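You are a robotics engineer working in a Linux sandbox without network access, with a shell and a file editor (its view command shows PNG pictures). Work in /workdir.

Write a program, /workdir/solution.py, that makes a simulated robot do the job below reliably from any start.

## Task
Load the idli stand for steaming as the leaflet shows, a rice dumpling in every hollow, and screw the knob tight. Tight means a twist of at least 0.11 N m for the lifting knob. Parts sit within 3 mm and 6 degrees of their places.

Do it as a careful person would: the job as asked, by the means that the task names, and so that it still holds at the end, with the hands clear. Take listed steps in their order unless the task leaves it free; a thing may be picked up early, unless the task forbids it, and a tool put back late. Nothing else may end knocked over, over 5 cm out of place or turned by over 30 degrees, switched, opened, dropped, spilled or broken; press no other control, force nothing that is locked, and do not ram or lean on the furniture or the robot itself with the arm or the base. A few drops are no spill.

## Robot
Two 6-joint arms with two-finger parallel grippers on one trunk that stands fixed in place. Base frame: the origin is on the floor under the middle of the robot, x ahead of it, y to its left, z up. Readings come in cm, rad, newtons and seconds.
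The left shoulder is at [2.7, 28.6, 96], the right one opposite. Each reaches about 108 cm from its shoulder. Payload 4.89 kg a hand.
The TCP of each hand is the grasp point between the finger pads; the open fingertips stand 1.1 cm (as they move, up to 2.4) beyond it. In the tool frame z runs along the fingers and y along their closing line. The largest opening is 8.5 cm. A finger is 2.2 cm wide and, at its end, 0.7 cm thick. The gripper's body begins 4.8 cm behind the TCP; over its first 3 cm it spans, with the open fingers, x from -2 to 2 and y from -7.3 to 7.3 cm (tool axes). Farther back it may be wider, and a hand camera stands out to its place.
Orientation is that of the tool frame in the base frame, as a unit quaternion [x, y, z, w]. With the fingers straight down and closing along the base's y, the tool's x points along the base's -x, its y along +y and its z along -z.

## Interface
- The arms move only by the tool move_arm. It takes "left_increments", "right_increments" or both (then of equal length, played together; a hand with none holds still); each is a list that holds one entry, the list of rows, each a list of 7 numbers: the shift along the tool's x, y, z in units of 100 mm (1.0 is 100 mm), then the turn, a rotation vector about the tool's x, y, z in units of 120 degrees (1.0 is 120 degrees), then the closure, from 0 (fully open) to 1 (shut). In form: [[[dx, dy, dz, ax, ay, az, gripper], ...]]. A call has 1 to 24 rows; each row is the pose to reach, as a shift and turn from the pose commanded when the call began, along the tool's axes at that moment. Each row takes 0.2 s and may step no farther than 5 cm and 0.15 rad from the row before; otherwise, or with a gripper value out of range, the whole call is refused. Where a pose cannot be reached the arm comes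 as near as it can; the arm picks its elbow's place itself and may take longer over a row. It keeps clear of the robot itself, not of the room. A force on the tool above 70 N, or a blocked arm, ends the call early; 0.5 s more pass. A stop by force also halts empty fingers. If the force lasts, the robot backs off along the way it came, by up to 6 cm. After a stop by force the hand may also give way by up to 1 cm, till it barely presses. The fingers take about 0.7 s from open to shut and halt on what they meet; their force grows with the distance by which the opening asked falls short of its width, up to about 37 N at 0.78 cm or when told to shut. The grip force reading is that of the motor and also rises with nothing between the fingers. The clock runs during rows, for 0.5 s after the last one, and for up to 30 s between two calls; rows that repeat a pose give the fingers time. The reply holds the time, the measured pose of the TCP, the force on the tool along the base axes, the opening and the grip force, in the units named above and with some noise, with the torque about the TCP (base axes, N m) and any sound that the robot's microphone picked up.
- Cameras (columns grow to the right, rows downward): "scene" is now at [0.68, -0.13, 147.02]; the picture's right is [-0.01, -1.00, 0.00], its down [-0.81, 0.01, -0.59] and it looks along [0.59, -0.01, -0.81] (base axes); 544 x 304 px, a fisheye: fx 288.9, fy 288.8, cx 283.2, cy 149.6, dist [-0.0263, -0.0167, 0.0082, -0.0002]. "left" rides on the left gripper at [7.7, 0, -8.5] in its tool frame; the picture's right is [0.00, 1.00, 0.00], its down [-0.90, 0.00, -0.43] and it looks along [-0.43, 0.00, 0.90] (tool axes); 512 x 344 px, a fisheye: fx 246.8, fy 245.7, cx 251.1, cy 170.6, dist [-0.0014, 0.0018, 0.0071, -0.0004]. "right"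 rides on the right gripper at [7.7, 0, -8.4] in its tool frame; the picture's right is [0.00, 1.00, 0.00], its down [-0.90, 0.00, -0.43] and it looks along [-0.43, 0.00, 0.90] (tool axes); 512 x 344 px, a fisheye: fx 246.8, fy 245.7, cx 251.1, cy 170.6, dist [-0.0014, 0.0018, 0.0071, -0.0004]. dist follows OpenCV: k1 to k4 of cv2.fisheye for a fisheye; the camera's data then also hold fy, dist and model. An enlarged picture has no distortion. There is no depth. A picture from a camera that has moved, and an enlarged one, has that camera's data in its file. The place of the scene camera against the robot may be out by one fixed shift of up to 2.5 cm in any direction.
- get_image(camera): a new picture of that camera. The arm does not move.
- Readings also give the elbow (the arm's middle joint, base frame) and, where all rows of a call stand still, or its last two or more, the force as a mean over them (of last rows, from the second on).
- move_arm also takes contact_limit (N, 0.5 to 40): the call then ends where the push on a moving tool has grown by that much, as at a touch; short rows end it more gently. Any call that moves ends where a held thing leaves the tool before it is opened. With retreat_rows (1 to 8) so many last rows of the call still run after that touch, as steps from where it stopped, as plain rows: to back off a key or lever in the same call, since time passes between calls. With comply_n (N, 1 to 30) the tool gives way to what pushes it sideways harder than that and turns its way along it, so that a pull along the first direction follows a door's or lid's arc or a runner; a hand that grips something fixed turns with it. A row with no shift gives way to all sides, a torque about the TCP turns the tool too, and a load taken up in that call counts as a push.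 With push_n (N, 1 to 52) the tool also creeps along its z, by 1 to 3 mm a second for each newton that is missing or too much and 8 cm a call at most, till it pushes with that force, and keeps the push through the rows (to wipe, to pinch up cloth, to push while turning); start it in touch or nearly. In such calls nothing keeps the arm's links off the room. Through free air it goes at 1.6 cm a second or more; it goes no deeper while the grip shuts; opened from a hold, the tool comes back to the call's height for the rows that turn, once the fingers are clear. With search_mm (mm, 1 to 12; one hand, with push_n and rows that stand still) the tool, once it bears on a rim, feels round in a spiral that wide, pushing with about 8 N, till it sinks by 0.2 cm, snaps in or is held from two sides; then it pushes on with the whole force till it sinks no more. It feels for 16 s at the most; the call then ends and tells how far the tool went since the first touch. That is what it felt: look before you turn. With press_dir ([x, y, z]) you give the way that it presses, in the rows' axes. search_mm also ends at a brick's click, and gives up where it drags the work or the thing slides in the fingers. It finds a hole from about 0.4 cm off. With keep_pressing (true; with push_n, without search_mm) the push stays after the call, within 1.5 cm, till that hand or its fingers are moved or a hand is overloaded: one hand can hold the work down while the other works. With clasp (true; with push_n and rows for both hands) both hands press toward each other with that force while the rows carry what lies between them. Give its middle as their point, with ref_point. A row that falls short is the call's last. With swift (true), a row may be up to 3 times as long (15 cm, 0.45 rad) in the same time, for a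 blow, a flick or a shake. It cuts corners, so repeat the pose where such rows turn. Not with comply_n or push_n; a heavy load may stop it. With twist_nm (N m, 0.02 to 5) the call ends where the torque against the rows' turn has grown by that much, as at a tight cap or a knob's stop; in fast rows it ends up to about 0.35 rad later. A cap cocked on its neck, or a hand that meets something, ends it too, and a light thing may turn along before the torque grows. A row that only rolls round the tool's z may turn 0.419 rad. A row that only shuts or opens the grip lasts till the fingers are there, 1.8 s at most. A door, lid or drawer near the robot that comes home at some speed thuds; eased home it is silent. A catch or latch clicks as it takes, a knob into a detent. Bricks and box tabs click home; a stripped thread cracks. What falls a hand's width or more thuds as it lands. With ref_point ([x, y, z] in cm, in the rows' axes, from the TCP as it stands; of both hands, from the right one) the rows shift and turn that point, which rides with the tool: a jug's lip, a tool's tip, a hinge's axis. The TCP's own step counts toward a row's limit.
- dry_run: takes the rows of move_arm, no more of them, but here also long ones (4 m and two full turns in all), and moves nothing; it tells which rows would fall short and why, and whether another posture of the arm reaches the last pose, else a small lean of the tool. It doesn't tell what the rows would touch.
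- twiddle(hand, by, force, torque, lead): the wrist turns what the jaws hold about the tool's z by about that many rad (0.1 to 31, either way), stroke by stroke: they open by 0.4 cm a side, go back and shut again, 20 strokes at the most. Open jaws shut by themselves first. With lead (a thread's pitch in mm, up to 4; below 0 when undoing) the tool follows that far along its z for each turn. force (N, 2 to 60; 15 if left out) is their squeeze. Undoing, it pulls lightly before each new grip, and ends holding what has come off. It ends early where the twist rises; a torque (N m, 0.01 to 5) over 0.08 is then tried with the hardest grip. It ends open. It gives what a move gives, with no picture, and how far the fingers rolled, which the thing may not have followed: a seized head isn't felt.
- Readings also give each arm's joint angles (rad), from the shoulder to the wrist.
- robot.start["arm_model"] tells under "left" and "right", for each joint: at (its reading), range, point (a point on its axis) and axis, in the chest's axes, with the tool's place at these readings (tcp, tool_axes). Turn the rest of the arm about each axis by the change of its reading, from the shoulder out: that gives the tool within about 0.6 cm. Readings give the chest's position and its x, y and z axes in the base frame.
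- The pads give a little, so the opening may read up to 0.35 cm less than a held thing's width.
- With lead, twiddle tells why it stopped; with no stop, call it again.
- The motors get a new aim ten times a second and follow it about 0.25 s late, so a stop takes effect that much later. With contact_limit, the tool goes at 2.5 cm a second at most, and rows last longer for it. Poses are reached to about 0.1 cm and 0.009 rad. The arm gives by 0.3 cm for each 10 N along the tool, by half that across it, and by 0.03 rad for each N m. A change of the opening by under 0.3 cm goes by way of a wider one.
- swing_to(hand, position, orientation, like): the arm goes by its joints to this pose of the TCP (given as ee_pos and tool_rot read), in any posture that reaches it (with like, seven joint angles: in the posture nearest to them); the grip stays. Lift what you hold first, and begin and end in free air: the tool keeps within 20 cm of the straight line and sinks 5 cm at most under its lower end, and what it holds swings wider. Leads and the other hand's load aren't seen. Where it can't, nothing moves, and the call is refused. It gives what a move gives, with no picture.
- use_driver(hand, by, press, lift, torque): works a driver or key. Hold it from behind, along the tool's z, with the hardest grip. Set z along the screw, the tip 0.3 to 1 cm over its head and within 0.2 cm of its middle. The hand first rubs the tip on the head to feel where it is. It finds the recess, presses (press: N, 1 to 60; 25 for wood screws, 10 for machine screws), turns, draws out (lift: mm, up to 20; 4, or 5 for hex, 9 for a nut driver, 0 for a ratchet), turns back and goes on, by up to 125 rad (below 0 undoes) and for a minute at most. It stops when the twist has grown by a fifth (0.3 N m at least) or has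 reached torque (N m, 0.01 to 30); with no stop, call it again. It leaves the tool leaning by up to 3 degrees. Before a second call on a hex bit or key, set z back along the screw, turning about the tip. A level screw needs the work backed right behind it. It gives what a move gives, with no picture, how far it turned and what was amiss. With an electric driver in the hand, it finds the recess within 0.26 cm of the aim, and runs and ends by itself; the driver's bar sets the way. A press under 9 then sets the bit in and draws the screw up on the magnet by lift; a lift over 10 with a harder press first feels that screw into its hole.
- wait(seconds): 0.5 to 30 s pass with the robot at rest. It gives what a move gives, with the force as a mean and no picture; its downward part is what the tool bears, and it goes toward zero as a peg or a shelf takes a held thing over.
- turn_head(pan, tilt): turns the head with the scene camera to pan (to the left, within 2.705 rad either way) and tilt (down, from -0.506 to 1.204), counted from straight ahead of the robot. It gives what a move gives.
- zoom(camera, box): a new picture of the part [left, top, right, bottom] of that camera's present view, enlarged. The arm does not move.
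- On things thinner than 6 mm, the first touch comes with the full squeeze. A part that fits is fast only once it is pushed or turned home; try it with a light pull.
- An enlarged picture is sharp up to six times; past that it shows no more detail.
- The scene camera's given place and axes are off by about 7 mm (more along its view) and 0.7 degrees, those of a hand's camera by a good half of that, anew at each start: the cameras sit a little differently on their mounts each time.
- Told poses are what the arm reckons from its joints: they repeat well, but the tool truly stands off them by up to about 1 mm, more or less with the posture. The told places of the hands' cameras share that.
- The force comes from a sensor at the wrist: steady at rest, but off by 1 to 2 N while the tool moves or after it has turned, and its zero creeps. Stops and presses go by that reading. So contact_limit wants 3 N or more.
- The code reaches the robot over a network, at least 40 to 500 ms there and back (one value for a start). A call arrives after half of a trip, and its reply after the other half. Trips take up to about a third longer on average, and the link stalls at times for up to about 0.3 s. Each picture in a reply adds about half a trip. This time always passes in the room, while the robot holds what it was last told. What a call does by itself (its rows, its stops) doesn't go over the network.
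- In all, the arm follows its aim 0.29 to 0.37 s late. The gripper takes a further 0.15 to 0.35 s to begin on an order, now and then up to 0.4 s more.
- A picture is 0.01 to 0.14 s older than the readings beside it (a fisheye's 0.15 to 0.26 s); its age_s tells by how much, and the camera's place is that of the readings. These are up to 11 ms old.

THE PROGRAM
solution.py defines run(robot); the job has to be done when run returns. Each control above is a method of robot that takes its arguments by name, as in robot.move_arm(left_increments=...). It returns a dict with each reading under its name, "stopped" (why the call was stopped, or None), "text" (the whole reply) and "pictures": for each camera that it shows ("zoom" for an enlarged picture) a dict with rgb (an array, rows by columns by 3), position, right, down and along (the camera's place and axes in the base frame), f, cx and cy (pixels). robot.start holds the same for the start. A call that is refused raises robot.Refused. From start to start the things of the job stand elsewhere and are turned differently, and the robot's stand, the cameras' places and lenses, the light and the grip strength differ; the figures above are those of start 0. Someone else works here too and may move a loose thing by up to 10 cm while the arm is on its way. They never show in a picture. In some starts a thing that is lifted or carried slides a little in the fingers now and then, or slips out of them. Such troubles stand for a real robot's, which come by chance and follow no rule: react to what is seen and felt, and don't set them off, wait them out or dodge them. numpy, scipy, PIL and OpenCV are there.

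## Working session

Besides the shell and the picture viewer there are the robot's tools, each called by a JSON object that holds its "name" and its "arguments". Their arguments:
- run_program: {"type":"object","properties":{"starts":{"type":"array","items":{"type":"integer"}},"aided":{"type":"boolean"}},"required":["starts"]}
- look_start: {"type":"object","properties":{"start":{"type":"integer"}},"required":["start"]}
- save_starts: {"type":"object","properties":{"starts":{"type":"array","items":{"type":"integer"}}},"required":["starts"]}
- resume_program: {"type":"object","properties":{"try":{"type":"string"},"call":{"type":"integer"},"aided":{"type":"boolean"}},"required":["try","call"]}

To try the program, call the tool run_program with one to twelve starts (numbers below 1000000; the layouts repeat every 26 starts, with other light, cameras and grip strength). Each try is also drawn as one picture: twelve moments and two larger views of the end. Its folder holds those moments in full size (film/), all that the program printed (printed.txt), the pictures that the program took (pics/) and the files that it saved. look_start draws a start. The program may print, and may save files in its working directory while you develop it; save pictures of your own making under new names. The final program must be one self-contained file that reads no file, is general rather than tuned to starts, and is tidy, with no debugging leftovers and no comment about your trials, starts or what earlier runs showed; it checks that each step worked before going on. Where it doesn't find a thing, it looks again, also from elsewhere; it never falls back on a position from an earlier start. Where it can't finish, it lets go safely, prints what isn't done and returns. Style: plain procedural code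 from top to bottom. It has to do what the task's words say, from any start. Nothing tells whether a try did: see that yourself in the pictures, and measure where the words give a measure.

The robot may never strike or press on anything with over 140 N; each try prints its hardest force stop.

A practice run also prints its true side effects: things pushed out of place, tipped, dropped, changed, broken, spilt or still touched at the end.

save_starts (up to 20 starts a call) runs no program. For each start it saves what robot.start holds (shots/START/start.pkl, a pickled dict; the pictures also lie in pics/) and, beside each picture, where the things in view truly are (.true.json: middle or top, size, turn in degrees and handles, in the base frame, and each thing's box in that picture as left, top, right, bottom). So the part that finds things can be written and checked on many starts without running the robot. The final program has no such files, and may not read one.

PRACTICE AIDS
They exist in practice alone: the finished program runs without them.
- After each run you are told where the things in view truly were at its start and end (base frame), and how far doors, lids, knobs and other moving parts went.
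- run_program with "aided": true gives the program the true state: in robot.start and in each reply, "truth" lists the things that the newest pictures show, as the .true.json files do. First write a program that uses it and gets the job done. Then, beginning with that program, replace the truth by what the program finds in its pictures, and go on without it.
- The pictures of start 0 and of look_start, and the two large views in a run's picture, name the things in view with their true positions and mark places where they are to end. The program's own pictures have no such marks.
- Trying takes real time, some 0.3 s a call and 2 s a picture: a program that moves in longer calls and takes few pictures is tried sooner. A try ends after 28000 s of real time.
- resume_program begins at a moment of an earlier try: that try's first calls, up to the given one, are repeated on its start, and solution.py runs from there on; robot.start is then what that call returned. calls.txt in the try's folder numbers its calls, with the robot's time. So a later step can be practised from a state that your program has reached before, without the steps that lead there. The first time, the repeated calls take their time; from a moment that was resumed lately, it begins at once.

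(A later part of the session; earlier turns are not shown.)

View /workdir/runs/004_start0/film.png

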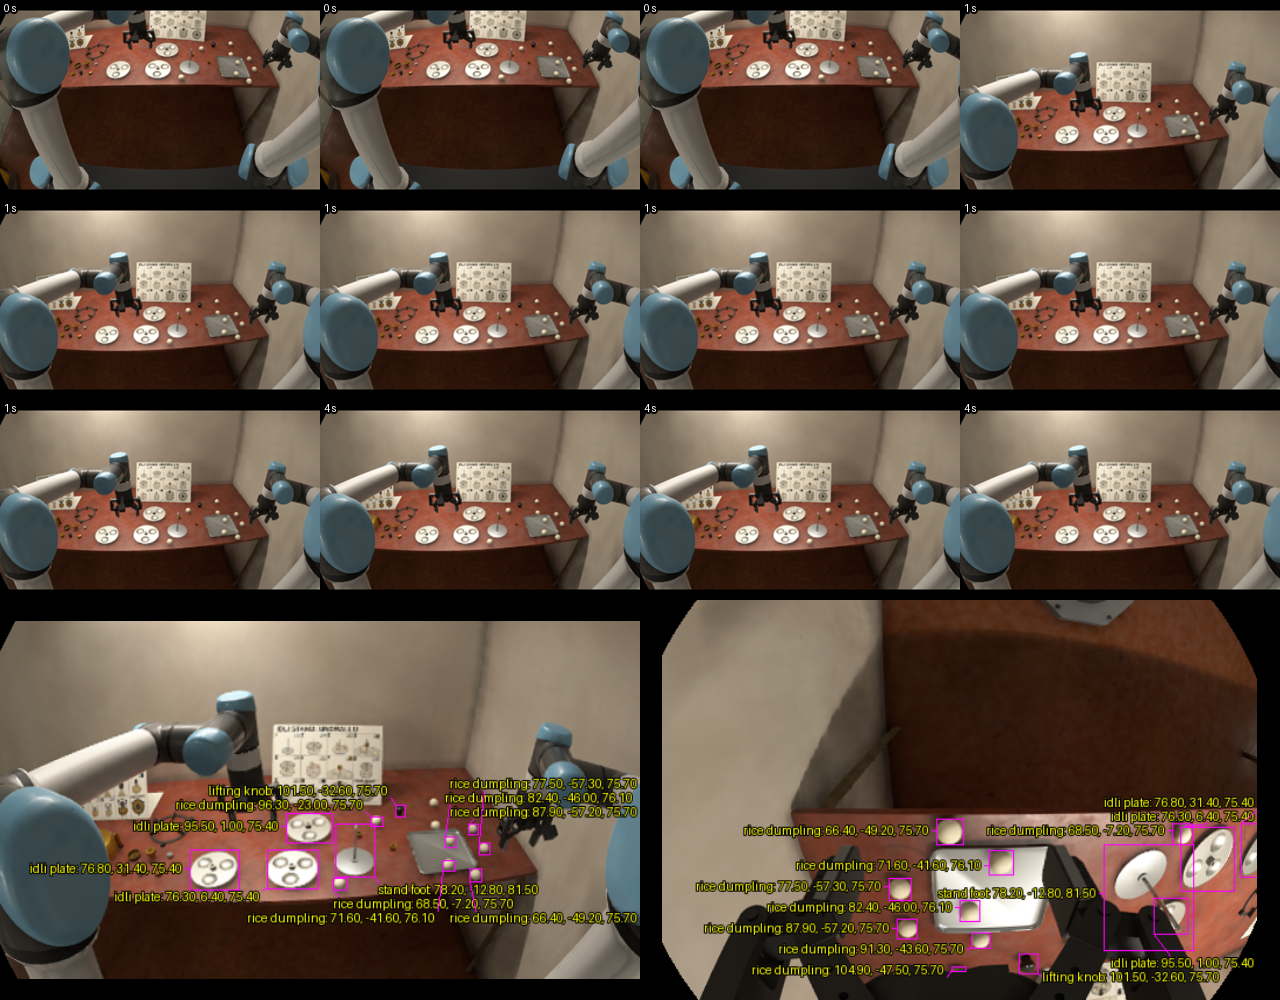

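View /workdir/runs/004_start0/pics/004_zoom.png

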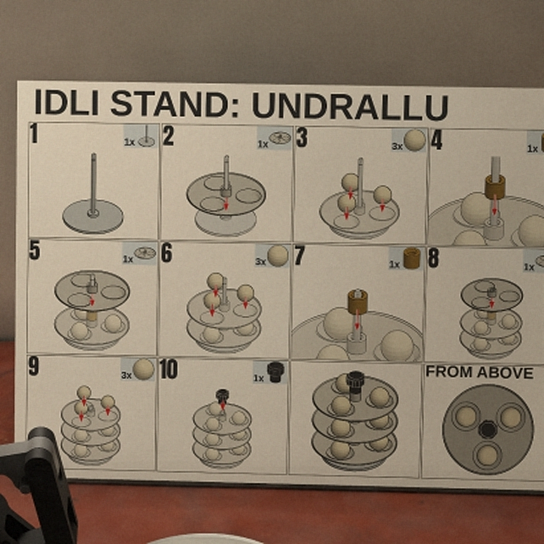

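View /workdir/runs/004_start0/pics/003_zoom.png

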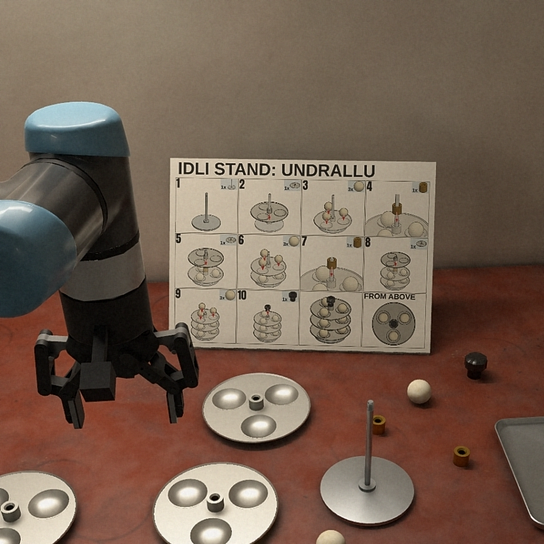

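View /workdir/runs/004_start0/pics/005_zoom.png

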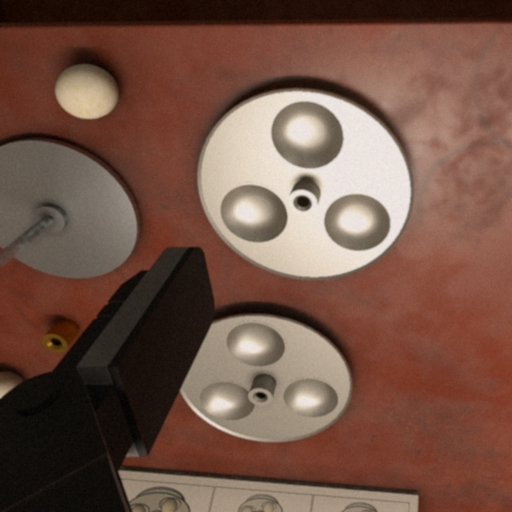

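```bash
cd /workdir; cat > t_truth.py <<'EOF'
import json,glob,collections,pickle
import numpy as np
for s in range(26):
    th={}
    for c in ['scene','left','right']:
        for t in json.load(open(f'shots/{s}/pics/000_{c}.true.json'))['things']:
            th[(t['name'],tuple(t['centre']))]=t
    st=pickle.load(open(f'shots/{s}/start.pkl','rb'))
    print('==',s,dict(collections.Counter(k[0] for k in th)), st['head pan, tilt'], st['left_ee_pos'], st['right_ee_pos'])
    for n in sorted(set(k[0] for k in th)):
        L=[t for k,t in th.items() if k[0]==n]
        print('   ',n,set(tuple(t['size']) for t in L),[ (t['centre'][0],t['centre'][1],t['foot_top_z'][0])+((t['yaw'],) if 'dump' not in n else ()) for t in L])
EOF
python3 t_truth.py
```

```text
== 0 {'stand foot': 1, 'idli plate': 3, 'rice dumpling': 9, 'brass spacer': 2, 'lifting knob': 1} [-0.014, 0.941] [66.54, 13.2, 98.98] [53.27, -48.46, 100.24]
    brass spacer {(2.1, 2.1, 1.9)} [(90.1, -15.9, 74.0, -62.0), (82.8, -26.2, 74.0, 144.0)]
    idli plate {(15.6, 15.6, 2.8)} [(76.3, 6.4, 74.0, -96.0), (76.8, 31.4, 74.0, 23.0), (95.5, 1.0, 74.0, -87.0)]
    lifting knob {(3.4, 3.4, 3.5)} [(101.5, -32.6, 74.0, -138.0)]
    rice dumpling {(3.6, 3.4, 3.3)} [(68.5, -7.2, 74.0), (87.9, -57.2, 74.0), (91.3, -43.6, 74.0), (96.3, -23.0, 74.0), (82.4, -46.0, 74.4), (66.4, -49.2, 74.0), (71.6, -41.6, 74.4), (104.9, -47.5, 74.0), (77.5, -57.3, 74.0)]
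    stand foot {(12.0, 12.0, 15.1)} [(78.2, -12.8, 74.0, 0.0)]
== 1 {'stand foot': 1, 'idli plate': 3, 'rice dumpling': 9, 'brass spacer': 2, 'lifting knob': 1} [-0.272, 0.766] [61.67, 9.58, 103.2] [57.22, -47.61, 104.77]
    brass spacer {(2.1, 2.1, 1.9)} [(106.5, -47.0, 74.0, 129.0), (61.5, -59.4, 74.0, 158.0)]
    idli plate {(15.6, 15.6, 2.8)} [(70.1, -0.1, 74.0, -91.0), (70.9, 18.3, 74.0, 88.0), (88.8, 13.6, 74.0, -87.0)]
    lifting knob {(3.4, 3.4, 3.5)} [(75.7, -63.2, 74.0, 41.0)]
    rice dumpling {(3.6, 3.4, 3.3)} [(63.4, -31.2, 74.0), (95.8, -53.6, 74.0), (73.2, -22.1, 74.0), (88.7, -44.7, 73.9), (73.2, -29.4, 74.0), (89.4, -30.0, 74.0), (82.4, -62.6, 74.0), (86.6, -22.4, 74.0), (94.3, -23.9, 74.0)]
    stand foot {(12.0, 12.0, 15.1)} [(90.1, -11.4, 74.0, -90.0)]
== 2 {'stand foot': 1, 'idli plate': 3, 'rice dumpling': 9, 'brass spacer': 2, 'lifting knob': 1} [0.157, 0.962] [60.97, 14.88, 108.84] [65.9, -44.87, 103.01]
    brass spacer {(2.1, 2.1, 1.9)} [(90.6, -11.7, 74.0, 59.0), (63.7, -8.8, 74.0, 88.0)]
    idli plate {(15.6, 15.6, 2.8)} [(70.1, 11.8, 74.0, -92.0), (69.8, 37.5, 74.0, 31.0), (104.6, 23.1, 74.0, -145.0)]
    lifting knob {(3.4, 3.4, 3.5)} [(93.2, -32.2, 74.0, -117.0)]
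    rice dumpling {(3.6, 3.4, 3.3)} [(86.3, 5.9, 74.0), (88.6, -21.2, 74.0), (61.9, -42.6, 74.0), (74.2, -20.6, 74.0), (81.5, -51.4, 74.0), (65.3, -53.8, 74.0), (103.9, -39.6, 74.0), (91.8, -52.0, 74.0), (62.9, -26.0, 74.0)]
    stand foot {(12.0, 12.0, 15.1)} [(77.1, -8.1, 74.0, -32.0)]
== 3 {'stand foot': 1, 'idli plate': 3, 'rice dumpling': 9, 'brass spacer': 2, 'lifting knob': 1} [-0.15, 0.745] [64.9, 13.11, 99.9] [48.85, -45.98, 105.2]
    brass spacer {(2.1, 2.1, 1.9)} [(78.3, -60.7, 74.0, 31.0), (87.9, -56.7, 74.0, 17.0)]
    idli plate {(15.6, 15.6, 2.8)} [(70.8, 1.6, 74.0, -86.0), (79.6, 23.8, 74.0, 50.0), (89.3, 2.6, 74.0, -88.0)]
    lifting knob {(3.4, 3.4, 3.5)} [(89.4, -29.2, 74.0, -135.0)]
    rice dumpling {(3.6, 3.4, 3.3)} [(66.2, -21.3, 74.0), (72.0, -62.2, 74.0), (81.5, -43.5, 74.4), (96.5, -47.4, 74.0), (64.8, -62.5, 74.0), (99.8, -57.4, 74.0), (94.9, -19.6, 74.0), (75.9, -33.0, 74.0), (64.4, -27.5, 74.0)]
    stand foot {(12.0, 12.0, 15.1)} [(78.3, -16.4, 74.0, -88.0)]
== 4 {'stand foot': 1, 'idli plate': 3, 'rice dumpling': 9, 'brass spacer': 2, 'lifting knob': 1} [0.04, 0.761] [53.21, 17.8, 103.86] [66.13, -30.83, 101.6]
    brass spacer {(2.1, 2.1, 1.9)} [(82.3, -16.5, 74.0, -77.0), (97.0, -37.1, 74.0, -171.0)]
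    idli plate {(15.6, 15.6, 2.8)} [(71.8, 9.7, 74.0, -90.0), (68.3, 33.6, 74.0, 123.0), (89.6, 25.2, 74.0, 87.0)]
    lifting knob {(3.4, 3.4, 3.5)} [(91.3, -14.4, 74.0, -104.0)]
    rice dumpling {(3.6, 3.4, 3.3)} [(69.8, -3.1, 74.0), (69.9, -10.7, 74.0), (69.0, -19.7, 74.0), (62.5, -9.8, 74.0), (64.1, -34.9, 73.9), (64.3, -50.3, 74.0), (95.9, 0.6, 74.0), (77.6, -52.6, 74.0), (91.9, -40.6, 74.0)]
    stand foot {(12.0, 12.0, 15.1)} [(80.9, -6.5, 74.0, -88.0)]
== 5 {'stand foot': 1, 'idli plate': 3, 'rice dumpling': 8, 'brass spacer': 2, 'steel tray': 1} [-0.387, 0.49] [55.2, 9.62, 100.05] [50.49, -45.19, 103.12]
    brass spacer {(2.1, 2.1, 1.9)} [(91.1, -25.6, 74.0, -33.0), (95.2, -21.8, 74.0, -1.0)]
    idli plate {(15.6, 15.6, 2.8)} [(77.0, 1.0, 74.0, -90.0), (72.5, 24.7, 74.0, 120.0), (98.8, 7.7, 74.0, -99.0)]
    rice dumpling {(3.6, 3.4, 3.3)} [(69.7, -61.7, 74.0), (79.4, -28.3, 74.0), (95.9, -32.6, 74.0), (69.1, -17.6, 74.0), (94.3, -47.3, 74.0), (73.0, -24.0, 74.0), (76.0, -14.0, 74.0), (87.4, -31.7, 74.0)]
    stand foot {(12.0, 12.0, 15.1)} [(86.1, -14.6, 74.0, -90.0)]
    steel tray {(20.0, 20.0, 1.4)} [(79.5, -47.0, 74.0, -90.0)]
== 6 {'stand foot': 1, 'idli plate': 3, 'rice dumpling': 9, 'brass spacer': 2, 'lifting knob': 1} [0.148, 0.988] [59.59, 9.87, 102.56] [60.36, -36.45, 102.99]
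    brass spacer {(2.1, 2.1, 1.9)} [(74.7, -15.9, 74.0, 91.0), (92.4, -2.4, 74.0, 133.0)]
    idli plate {(15.6, 15.6, 2.8)} [(72.4, 14.4, 74.0, -101.0), (70.4, 38.0, 74.0, 63.0), (101.9, 26.6, 74.0, 2.0)]
    lifting knob {(3.4, 3.4, 3.5)} [(83.2, -55.0, 74.0, 111.0)]
    rice dumpling {(3.6, 3.4, 3.3)} [(76.8, -44.7, 74.4), (68.6, -17.2, 74.0), (86.7, -18.6, 74.0), (70.5, -44.4, 74.4), (91.3, -34.9, 74.0), (69.5, -54.1, 74.0), (92.1, -9.6, 74.0), (61.9, -37.3, 74.0), (97.6, -36.4, 74.0)]
    stand foot {(12.0, 12.0, 15.1)} [(81.0, -4.5, 74.0, -91.0)]
== 7 {'stand foot': 1, 'idli plate': 3, 'rice dumpling': 9, 'brass spacer': 2, 'lifting knob': 1} [0.094, 0.965] [55.41, 8.53, 100.48] [61.91, -46.54, 108.72]
    brass spacer {(2.1, 2.1, 1.9)} [(73.4, -59.3, 74.0, -70.0), (71.2, -9.8, 74.0, 179.0)]
    idli plate {(15.6, 15.6, 2.8)} [(71.4, 5.0, 74.0, -96.0), (67.1, 33.0, 74.0, -139.0), (94.3, 27.3, 74.0, -55.0)]
    lifting knob {(3.4, 3.4, 3.5)} [(106.3, -49.3, 74.0, -59.0)]
    rice dumpling {(3.6, 3.4, 3.3)} [(92.4, -52.0, 74.0), (90.7, -23.1, 74.0), (66.2, -56.5, 74.0), (81.3, -20.2, 74.0), (69.3, -26.7, 74.0), (62.2, -28.3, 74.0), (65.4, -12.0, 74.0), (83.2, -38.0, 74.4), (90.9, -36.7, 74.0)]
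    stand foot {(12.0, 12.0, 15.1)} [(88.2, -9.3, 74.0, -2.0)]
== 8 {'stand foot': 1, 'idli plate': 3, 'rice dumpling': 9, 'brass spacer': 2, 'lifting knob': 1} [-0.274, 0.827] [54.29, 13.83, 99.62] [52.79, -39.01, 104.32]
    brass spacer {(2.1, 2.1, 1.9)} [(69.6, -17.5, 74.0, -129.0), (75.3, -27.8, 74.0, -113.0)]
    idli plate {(15.6, 15.6, 2.8)} [(71.2, 6.6, 74.0, -86.0), (70.9, 26.3, 74.0, 178.0), (89.7, 16.9, 74.0, -92.0)]
    lifting knob {(3.4, 3.4, 3.5)} [(107.8, -44.4, 74.0, 12.0)]
    rice dumpling {(3.6, 3.4, 3.3)} [(65.9, -26.9, 74.0), (92.4, -22.0, 74.0), (62.6, -50.3, 74.0), (91.6, -35.7, 74.0), (67.1, -57.9, 74.0), (77.5, -55.4, 74.0), (92.6, -46.3, 74.0), (90.7, -28.2, 74.0), (100.7, -35.2, 74.0)]
    stand foot {(12.0, 12.0, 15.1)} [(90.1, -7.5, 74.0, -32.0)]
== 9 {'stand foot': 1, 'idli plate': 3, 'rice dumpling': 9, 'brass spacer': 2, 'lifting knob': 1} [-0.159, 0.789] [62.35, 14.18, 105.44] [53.1, -27.81, 99.06]
    brass spacer {(2.1, 2.1, 1.9)} [(95.0, -35.2, 74.0, 4.0), (95.4, -43.3, 74.0, -131.0)]
    idli plate {(15.6, 15.6, 2.8)} [(74.9, 7.3, 74.0, 34.0), (95.1, 35.1, 74.0, -145.0), (97.3, 8.8, 74.0, -90.0)]
    lifting knob {(3.4, 3.4, 3.5)} [(96.5, -6.5, 74.0, -83.0)]
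    rice dumpling {(3.6, 3.4, 3.3)} [(100.1, -34.5, 74.0), (66.9, -30.5, 74.0), (67.9, -21.3, 74.0), (69.4, -8.1, 74.0), (71.2, -55.1, 74.0), (72.8, -14.6, 74.0), (67.3, -48.4, 74.0), (80.9, -44.8, 74.4), (96.9, -48.9, 74.0)]
    stand foot {(12.0, 12.0, 15.1)} [(85.0, -13.9, 74.0, -170.0)]
== 10 {'stand foot': 1, 'idli plate': 3, 'rice dumpling': 9, 'brass spacer': 2, 'lifting knob': 1} [0.037, 0.384] [59.28, 7.78, 98.73] [56.59, -48.76, 98.93]
    brass spacer {(2.1, 2.1, 1.9)} [(81.5, -21.9, 74.0, -16.0), (93.4, -27.7, 74.0, 41.0)]
    idli plate {(15.6, 15.6, 2.8)} [(76.7, 11.0, 74.0, -112.0), (78.4, 37.9, 74.0, 76.0), (101.7, 26.9, 74.0, -36.0)]
    lifting knob {(3.4, 3.4, 3.5)} [(94.2, -40.5, 74.0, 33.0)]
    rice dumpling {(3.6, 3.4, 3.3)} [(68.8, -20.4, 74.0), (81.0, -56.6, 74.0), (107.8, -38.0, 74.0), (97.2, -34.2, 74.0), (72.8, -3.3, 74.0), (73.4, -50.3, 74.0), (70.1, -9.8, 74.0), (84.9, -40.3, 74.4), (95.3, -12.9, 74.0)]
    stand foot {(12.0, 12.0, 15.1)} [(83.9, -9.4, 74.0, -86.0)]
== 11 {'stand foot': 1, 'idli plate': 3, 'rice dumpling': 9, 'brass spacer': 2, 'lifting knob': 1} [-0.36, 0.976] [63.91, 11.03, 103.4] [64.89, -47.8, 98.95]
    brass spacer {(2.1, 2.1, 1.9)} [(82.1, -55.4, 74.0, 156.0), (91.1, -26.3, 74.0, 163.0)]
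    idli plate {(15.6, 15.6, 2.8)} [(70.7, 9.1, 74.0, -94.0), (77.2, 34.0, 74.0, 176.0), (92.1, 14.8, 74.0, -87.0)]
    lifting knob {(3.4, 3.4, 3.5)} [(85.6, -3.7, 74.0, 65.0)]
    rice dumpling {(3.6, 3.4, 3.3)} [(65.9, -19.4, 74.0), (62.8, -33.7, 73.7), (72.9, -46.0, 74.4), (102.0, -55.5, 74.0), (62.5, -53.5, 74.0), (75.7, -30.3, 73.9), (74.5, -4.0, 74.0), (87.1, -31.8, 74.0), (91.9, -47.5, 74.0)]
    stand foot {(12.0, 12.0, 15.1)} [(77.6, -19.4, 74.0, -96.0)]
== 12 {'stand foot': 1, 'idli plate': 3, 'rice dumpling': 9, 'brass spacer': 2, 'lifting knob': 1} [-0.4, 0.525] [54.63, 12.55, 105.3] [66.38, -37.62, 105.21]
    brass spacer {(2.1, 2.1, 1.9)} [(62.3, -27.5, 74.0, -166.0), (83.8, -8.2, 74.0, -7.0)]
    idli plate {(15.6, 15.6, 2.8)} [(71.2, 9.7, 74.0, -167.0), (75.3, 34.7, 74.0, 5.0), (90.6, 4.5, 74.0, 91.0)]
    lifting knob {(3.4, 3.4, 3.5)} [(89.3, -9.0, 74.0, 156.0)]
    rice dumpling {(3.6, 3.4, 3.3)} [(70.3, -9.1, 74.0), (86.0, -15.2, 74.0), (68.8, -61.4, 74.0), (62.3, -40.1, 74.0), (71.3, -39.0, 74.4), (103.6, -46.3, 74.0), (90.0, -43.6, 74.0), (101.8, -40.5, 74.0), (90.9, -58.8, 74.0)]
    stand foot {(12.0, 12.0, 15.1)} [(73.4, -22.1, 74.0, -73.0)]
== 13 {'stand foot': 1, 'idli plate': 3, 'rice dumpling': 9, 'brass spacer': 2, 'lifting knob': 1} [-0.033, 0.738] [55.67, 6.41, 106.53] [51.78, -42.84, 101.77]
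    brass spacer {(2.1, 2.1, 1.9)} [(63.6, -28.3, 74.0, -110.0), (89.7, -25.1, 74.0, -143.0)]
    idli plate {(15.6, 15.6, 2.8)} [(69.7, -14.7, 74.0, -179.0), (70.5, 30.7, 74.0, -16.0), (88.9, 3.1, 74.0, -165.0)]
    lifting knob {(3.4, 3.4, 3.5)} [(94.9, -35.2, 74.0, -45.0)]
    rice dumpling {(3.6, 3.4, 3.3)} [(88.8, -32.0, 74.0), (77.3, -56.6, 74.0), (69.6, -35.7, 74.4), (79.8, -34.8, 74.4), (63.9, -52.8, 74.0), (111.8, -47.1, 74.0), (63.5, -42.3, 74.0), (101.9, -53.4, 74.0), (79.3, -26.6, 74.0)]
    stand foot {(12.0, 12.0, 15.1)} [(86.2, -15.2, 74.0, 91.0)]
== 14 {'stand foot': 1, 'idli plate': 3, 'rice dumpling': 9, 'brass spacer': 2, 'lifting knob': 1} [0.208, 0.93] [64.63, 2.37, 98.94] [62.82, -46.81, 104.06]
    brass spacer {(2.1, 2.1, 1.9)} [(72.6, -31.5, 74.0, 112.0), (104.4, -41.6, 74.0, 102.0)]
    idli plate {(15.6, 15.6, 2.8)} [(70.3, 1.1, 74.0, -91.0), (91.1, 25.1, 74.0, 79.0), (89.2, -0.9, 74.0, 96.0)]
    lifting knob {(3.4, 3.4, 3.5)} [(104.7, -46.8, 74.0, -80.0)]
    rice dumpling {(3.6, 3.4, 3.3)} [(71.3, -43.2, 74.4), (68.9, -54.3, 74.4), (94.5, -31.1, 74.0), (94.8, -44.8, 74.0), (88.1, -64.0, 74.0), (65.8, -31.7, 74.0), (90.7, -16.0, 74.0), (94.9, -53.5, 74.0), (66.4, -23.8, 74.0)]
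    stand foot {(12.0, 12.0, 15.1)} [(78.6, -20.1, 74.0, -11.0)]
== 15 {'stand foot': 1, 'idli plate': 3, 'rice dumpling': 9, 'brass spacer': 2, 'lifting knob': 1} [0.192, 1.04] [59.85, 14.1, 108.53] [63.12, -47.35, 104.75]
    brass spacer {(2.1, 2.1, 1.9)} [(72.0, -2.8, 74.0, 48.0), (69.7, -18.9, 74.0, -137.0)]
    idli plate {(15.6, 15.6, 2.8)} [(80.2, 11.6, 74.0, -87.0), (75.5, 36.4, 74.0, 64.0), (99.3, 30.7, 74.0, -177.0)]
    lifting knob {(3.4, 3.4, 3.5)} [(97.2, -42.3, 74.0, -4.0)]
    rice dumpling {(3.6, 3.4, 3.3)} [(97.4, -31.5, 74.0), (91.4, -33.0, 74.0), (70.3, -9.3, 74.0), (78.3, -21.2, 74.0), (95.4, -7.5, 74.0), (85.8, -20.9, 74.0), (93.1, -53.5, 74.0), (96.0, -14.7, 74.0), (105.1, -42.9, 74.0)]
    stand foot {(12.0, 12.0, 15.1)} [(85.4, -6.4, 74.0, -89.0)]
== 16 {'stand foot': 1, 'idli plate': 3, 'rice dumpling': 9, 'brass spacer': 2, 'lifting knob': 1} [-0.042, 1.031] [55.52, 7.61, 106.26] [48.45, -44.75, 99.95]
    brass spacer {(2.1, 2.1, 1.9)} [(90.8, -31.4, 74.0, 41.0), (79.3, -23.5, 74.0, -76.0)]
    idli plate {(15.6, 15.6, 2.8)} [(69.2, 10.2, 74.0, -90.0), (67.3, 34.0, 74.0, 148.0), (88.4, 21.5, 74.0, -96.0)]
    lifting knob {(3.4, 3.4, 3.5)} [(110.5, -30.3, 74.0, 125.0)]
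    rice dumpling {(3.6, 3.4, 3.3)} [(91.9, -37.6, 74.0), (86.2, -47.2, 73.9), (71.9, -51.5, 74.0), (90.7, -10.2, 74.0), (79.1, -17.3, 74.0), (86.4, -41.4, 74.0), (72.0, -57.6, 74.0), (72.3, -18.4, 74.0), (62.7, -17.0, 74.0)]
    stand foot {(12.0, 12.0, 15.1)} [(77.0, -6.1, 74.0, -5.0)]
== 17 {'stand foot': 1, 'idli plate': 3, 'rice dumpling': 9, 'brass spacer': 2, 'lifting knob': 1} [-0.33, 1.044] [55.89, 3.67, 107.03] [59.67, -49.56, 101.45]
    brass spacer {(2.1, 2.1, 1.9)} [(77.9, -18.3, 74.0, -175.0), (87.7, -11.5, 74.0, 76.0)]
    idli plate {(15.6, 15.6, 2.8)} [(70.5, 8.7, 74.0, 96.0), (74.1, 32.6, 74.0, -80.0), (89.4, 5.0, 74.0, -177.0)]
    lifting knob {(3.4, 3.4, 3.5)} [(96.2, -46.6, 74.0, 134.0)]
    rice dumpling {(3.6, 3.4, 3.3)} [(98.7, -35.4, 74.0), (64.8, -56.4, 74.0), (61.8, -44.9, 74.0), (70.7, -5.2, 74.0), (71.2, -12.0, 74.0), (92.0, -58.0, 74.0), (78.3, -60.4, 74.0), (71.8, -21.8, 74.0), (81.0, -11.7, 74.0)]
    stand foot {(12.0, 12.0, 15.1)} [(91.4, -21.2, 74.0, -93.0)]
== 18 {'stand foot': 1, 'idli plate': 3, 'rice dumpling': 9, 'brass spacer': 2, 'lifting knob': 1} [-0.129, 0.78] [58.97, 14.68, 102.03] [57.58, -37.22, 100.12]
    brass spacer {(2.1, 2.1, 1.9)} [(76.9, -21.7, 74.0, 154.0), (100.5, -44.2, 74.0, -50.0)]
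    idli plate {(15.6, 15.6, 2.8)} [(75.3, 4.0, 74.0, -83.0), (74.2, 26.3, 74.0, 148.0), (98.3, 24.8, 74.0, -9.0)]
    lifting knob {(3.4, 3.4, 3.5)} [(101.7, -51.4, 74.0, 140.0)]
    rice dumpling {(3.6, 3.4, 3.3)} [(68.1, -56.0, 74.0), (91.8, -28.1, 74.0), (61.3, -33.6, 74.0), (93.2, -56.8, 74.0), (77.1, -40.2, 74.4), (69.7, -18.7, 74.0), (68.7, -25.1, 74.0), (94.9, -39.4, 74.0), (88.5, -35.6, 74.0)]
    stand foot {(12.0, 12.0, 15.1)} [(87.4, -14.8, 74.0, 105.0)]
== 19 {'stand foot': 1, 'idli plate': 3, 'rice dumpling': 9, 'brass spacer': 2, 'lifting knob': 1} [0.016, 0.391] [55.25, 9.35, 105.87] [67.69, -40.75, 104.93]
    brass spacer {(2.1, 2.1, 1.9)} [(103.7, -41.9, 74.0, 115.0), (83.5, -22.5, 74.0, -23.0)]
    idli plate {(15.6, 15.6, 2.8)} [(71.6, 12.4, 74.0, -89.0), (70.9, 31.6, 74.0, -95.0), (98.3, 28.7, 74.0, 109.0)]
    lifting knob {(3.4, 3.4, 3.5)} [(86.7, -16.1, 74.0, 80.0)]
    rice dumpling {(3.6, 3.4, 3.3)} [(92.9, -37.4, 74.0), (82.8, -1.7, 74.0), (78.7, -18.3, 74.0), (82.0, -57.1, 74.0), (95.1, -47.2, 74.0), (65.8, -22.5, 74.0), (89.7, -54.4, 74.0), (98.8, -19.2, 74.0), (86.3, -37.6, 74.0)]
    stand foot {(12.0, 12.0, 15.1)} [(66.6, -8.2, 74.0, -68.0)]
== 20 {'stand foot': 1, 'idli plate': 3, 'rice dumpling': 9, 'brass spacer': 2, 'lifting knob': 1} [-0.143, 0.737] [53.92, 15.32, 102.94] [53.54, -31.13, 101.47]
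    brass spacer {(2.1, 2.1, 1.9)} [(97.3, -4.9, 74.0, -84.0), (89.7, -43.9, 74.0, -99.0)]
    idli plate {(15.6, 15.6, 2.8)} [(71.1, 1.1, 74.0, -96.0), (68.4, 26.9, 74.0, 94.0), (89.6, 17.9, 74.0, -96.0)]
    lifting knob {(3.4, 3.4, 3.5)} [(96.8, -42.3, 74.0, -149.0)]
    rice dumpling {(3.6, 3.4, 3.3)} [(67.0, -20.2, 74.0), (62.6, -55.7, 74.0), (90.5, -53.9, 74.0), (90.1, -19.2, 74.0), (108.3, -46.1, 74.0), (66.4, -27.9, 74.0), (76.4, -16.8, 74.0), (81.7, -55.4, 74.0), (94.8, -28.1, 74.0)]
    stand foot {(12.0, 12.0, 15.1)} [(87.8, -3.9, 74.0, -179.0)]
== 21 {'stand foot': 1, 'idli plate': 3, 'rice dumpling': 9, 'brass spacer': 2, 'lifting knob': 1} [-0.131, 0.771] [55.94, 3.47, 105.62] [58.75, -39.35, 108.67]
    brass spacer {(2.1, 2.1, 1.9)} [(63.9, -20.4, 74.0, 75.0), (91.1, -45.8, 74.0, -150.0)]
    idli plate {(15.6, 15.6, 2.8)} [(72.6, 1.2, 74.0, -123.0), (69.5, 28.2, 74.0, 42.0), (101.5, 19.8, 74.0, -31.0)]
    lifting knob {(3.4, 3.4, 3.5)} [(68.0, -59.2, 74.0, -161.0)]
    rice dumpling {(3.6, 3.4, 3.3)} [(72.4, -47.9, 74.4), (70.3, -26.6, 74.0), (87.2, -32.0, 74.0), (95.0, -31.0, 74.0), (87.0, -59.5, 74.0), (94.5, -57.5, 74.0), (95.1, -4.5, 74.0), (73.3, -17.5, 74.0), (73.3, -38.0, 74.4)]
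    stand foot {(12.0, 12.0, 15.1)} [(85.1, -17.8, 74.0, -83.0)]
== 22 {'stand foot': 1, 'idli plate': 3, 'rice dumpling': 9, 'brass spacer': 2, 'lifting knob': 1} [0.0, 0.724] [54.74, 12.25, 101.98] [57.86, -31.82, 100.38]
    brass spacer {(2.1, 2.1, 1.9)} [(99.2, -51.3, 74.0, 24.0), (78.4, -23.0, 74.0, 120.0)]
    idli plate {(15.6, 15.6, 2.8)} [(69.9, 7.4, 74.0, -90.0), (71.8, 33.9, 74.0, -99.0), (94.3, 31.9, 74.0, -166.0)]
    lifting knob {(3.4, 3.4, 3.5)} [(104.5, -43.8, 74.0, -56.0)]
    rice dumpling {(3.6, 3.4, 3.3)} [(75.4, -54.7, 74.0), (78.1, -15.0, 74.0), (68.6, -51.9, 74.0), (93.8, -26.9, 74.0), (86.7, -18.4, 74.0), (94.3, -20.4, 74.0), (95.3, -43.8, 74.0), (93.6, -51.9, 74.0), (95.3, -35.0, 74.0)]
    stand foot {(12.0, 12.0, 15.1)} [(87.8, 6.0, 74.0, 178.0)]
== 23 {'stand foot': 1, 'idli plate': 3, 'rice dumpling': 9, 'brass spacer': 2, 'lifting knob': 1} [0.187, 0.929] [55.76, 5.78, 108.75] [59.15, -43.26, 102.35]
    brass spacer {(2.1, 2.1, 1.9)} [(93.9, -35.6, 74.0, 77.0), (103.0, -46.5, 74.0, 45.0)]
    idli plate {(15.6, 15.6, 2.8)} [(68.1, -2.7, 74.0, -67.0), (73.4, 22.0, 74.0, -100.0), (100.7, 20.6, 74.0, -3.0)]
    lifting knob {(3.4, 3.4, 3.5)} [(73.5, -62.0, 74.0, -109.0)]
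    rice dumpling {(3.6, 3.4, 3.3)} [(65.5, -17.6, 74.0), (95.2, -40.8, 74.0), (79.6, -58.4, 74.0), (77.4, -20.7, 74.0), (70.7, -26.7, 74.0), (94.3, -55.3, 74.0), (92.9, -30.8, 74.0), (66.9, -36.4, 74.4), (87.7, -37.7, 74.0)]
    stand foot {(12.0, 12.0, 15.1)} [(89.9, -14.0, 74.0, 136.0)]
== 24 {'stand foot': 1, 'idli plate': 3, 'rice dumpling': 9, 'brass spacer': 2, 'lifting knob': 1} [0.086, 0.939] [65.85, 23.8, 105.57] [59.91, -27.37, 108.74]
    brass spacer {(2.1, 2.1, 1.9)} [(90.6, -38.0, 74.0, -98.0), (85.0, -52.2, 74.0, 117.0)]
    idli plate {(15.6, 15.6, 2.8)} [(70.2, 10.1, 74.0, -97.0), (69.7, 33.9, 74.0, -1.0), (90.7, 23.6, 74.0, -93.0)]
    lifting knob {(3.4, 3.4, 3.5)} [(95.4, -4.5, 74.0, 141.0)]
    rice dumpling {(3.6, 3.4, 3.3)} [(95.8, -10.9, 74.0), (74.7, -19.6, 74.0), (96.6, -38.7, 74.0), (84.5, -43.3, 73.9), (64.1, -16.0, 74.0), (76.1, -33.4, 74.4), (65.9, -3.3, 74.0), (86.7, -20.5, 74.0), (99.9, -27.4, 74.0)]
    stand foot {(12.0, 12.0, 15.1)} [(80.8, -7.4, 74.0, -86.0)]
== 25 {'stand foot': 1, 'idli plate': 3, 'rice dumpling': 9, 'brass spacer': 2, 'lifting knob': 1} [-0.024, 0.764] [54.72, 12.28, 101.84] [51.1, -35.71, 102.62]
    brass spacer {(2.1, 2.1, 1.9)} [(107.5, -26.4, 74.0, -45.0), (68.3, -53.0, 74.0, 21.0)]
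    idli plate {(15.6, 15.6, 2.8)} [(70.5, 11.2, 74.0, -84.0), (70.4, 30.3, 74.0, -84.0), (90.9, 16.0, 74.0, 84.0)]
    lifting knob {(3.4, 3.4, 3.5)} [(101.4, -29.6, 74.0, -86.0)]
    rice dumpling {(3.6, 3.4, 3.3)} [(91.7, -10.3, 74.0), (87.2, -25.9, 74.0), (82.1, -39.1, 74.4), (75.3, -53.2, 74.0), (67.3, -17.2, 74.0), (90.8, -36.9, 74.0), (82.6, -51.9, 74.0), (89.8, -19.8, 74.0), (78.4, -19.7, 74.0)]
    stand foot {(12.0, 12.0, 15.1)} [(80.5, -7.2, 74.0, -88.0)]
```

```bash
cd /workdir; cat > mont.py <<'EOF'
import sys,cv2,numpy as np
def mont(files,out,cols,w=None,labels=None):
    ims=[cv2.imread(f) if isinstance(f,str) else f for f in files]
    if w: ims=[cv2.resize(i,(w,int(i.shape[0]*w/i.shape[1])),interpolation=cv2.INTER_AREA) for i in ims]
    H=max(i.shape[0] for i in ims);W=max(i.shape[1] for i in ims)
    rows=(len(ims)+cols-1)//cols
    M=np.zeros((rows*H,cols*W,3),np.uint8)
    for k,i in enumerate(ims):
        i=i.copy()
        lab=labels[k] if labels else (files[k].split('/')[-1][:-4] if isinstance(files[k],str) else str(k))
        cv2.putText(i,lab,(3,14),cv2.FONT_HERSHEY_SIMPLEX,0.45,(0,255,255),1)
        M[k//cols*H:k//cols*H+i.shape[0],k%cols*W:k%cols*W+i.shape[1]]=i
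    cv2.imwrite(out,M)
if __name__=='__main__':
    mont(sys.argv[4:],sys.argv[1],int(sys.argv[2]),int(sys.argv[3]) or None)
EOF
python3 -c "
from mont import mont
mont([f'shots/{s}/pics/000_scene.png' for s in range(12)],'pics/m1.png',3,labels=[str(s) for s in range(12)])
mont([f'shots/{s}/pics/000_scene.png' for s in range(12,26)],'pics/m2.png',3,labels=[str(s) for s in range(12,26)])
"
```

```text
(no output)
```

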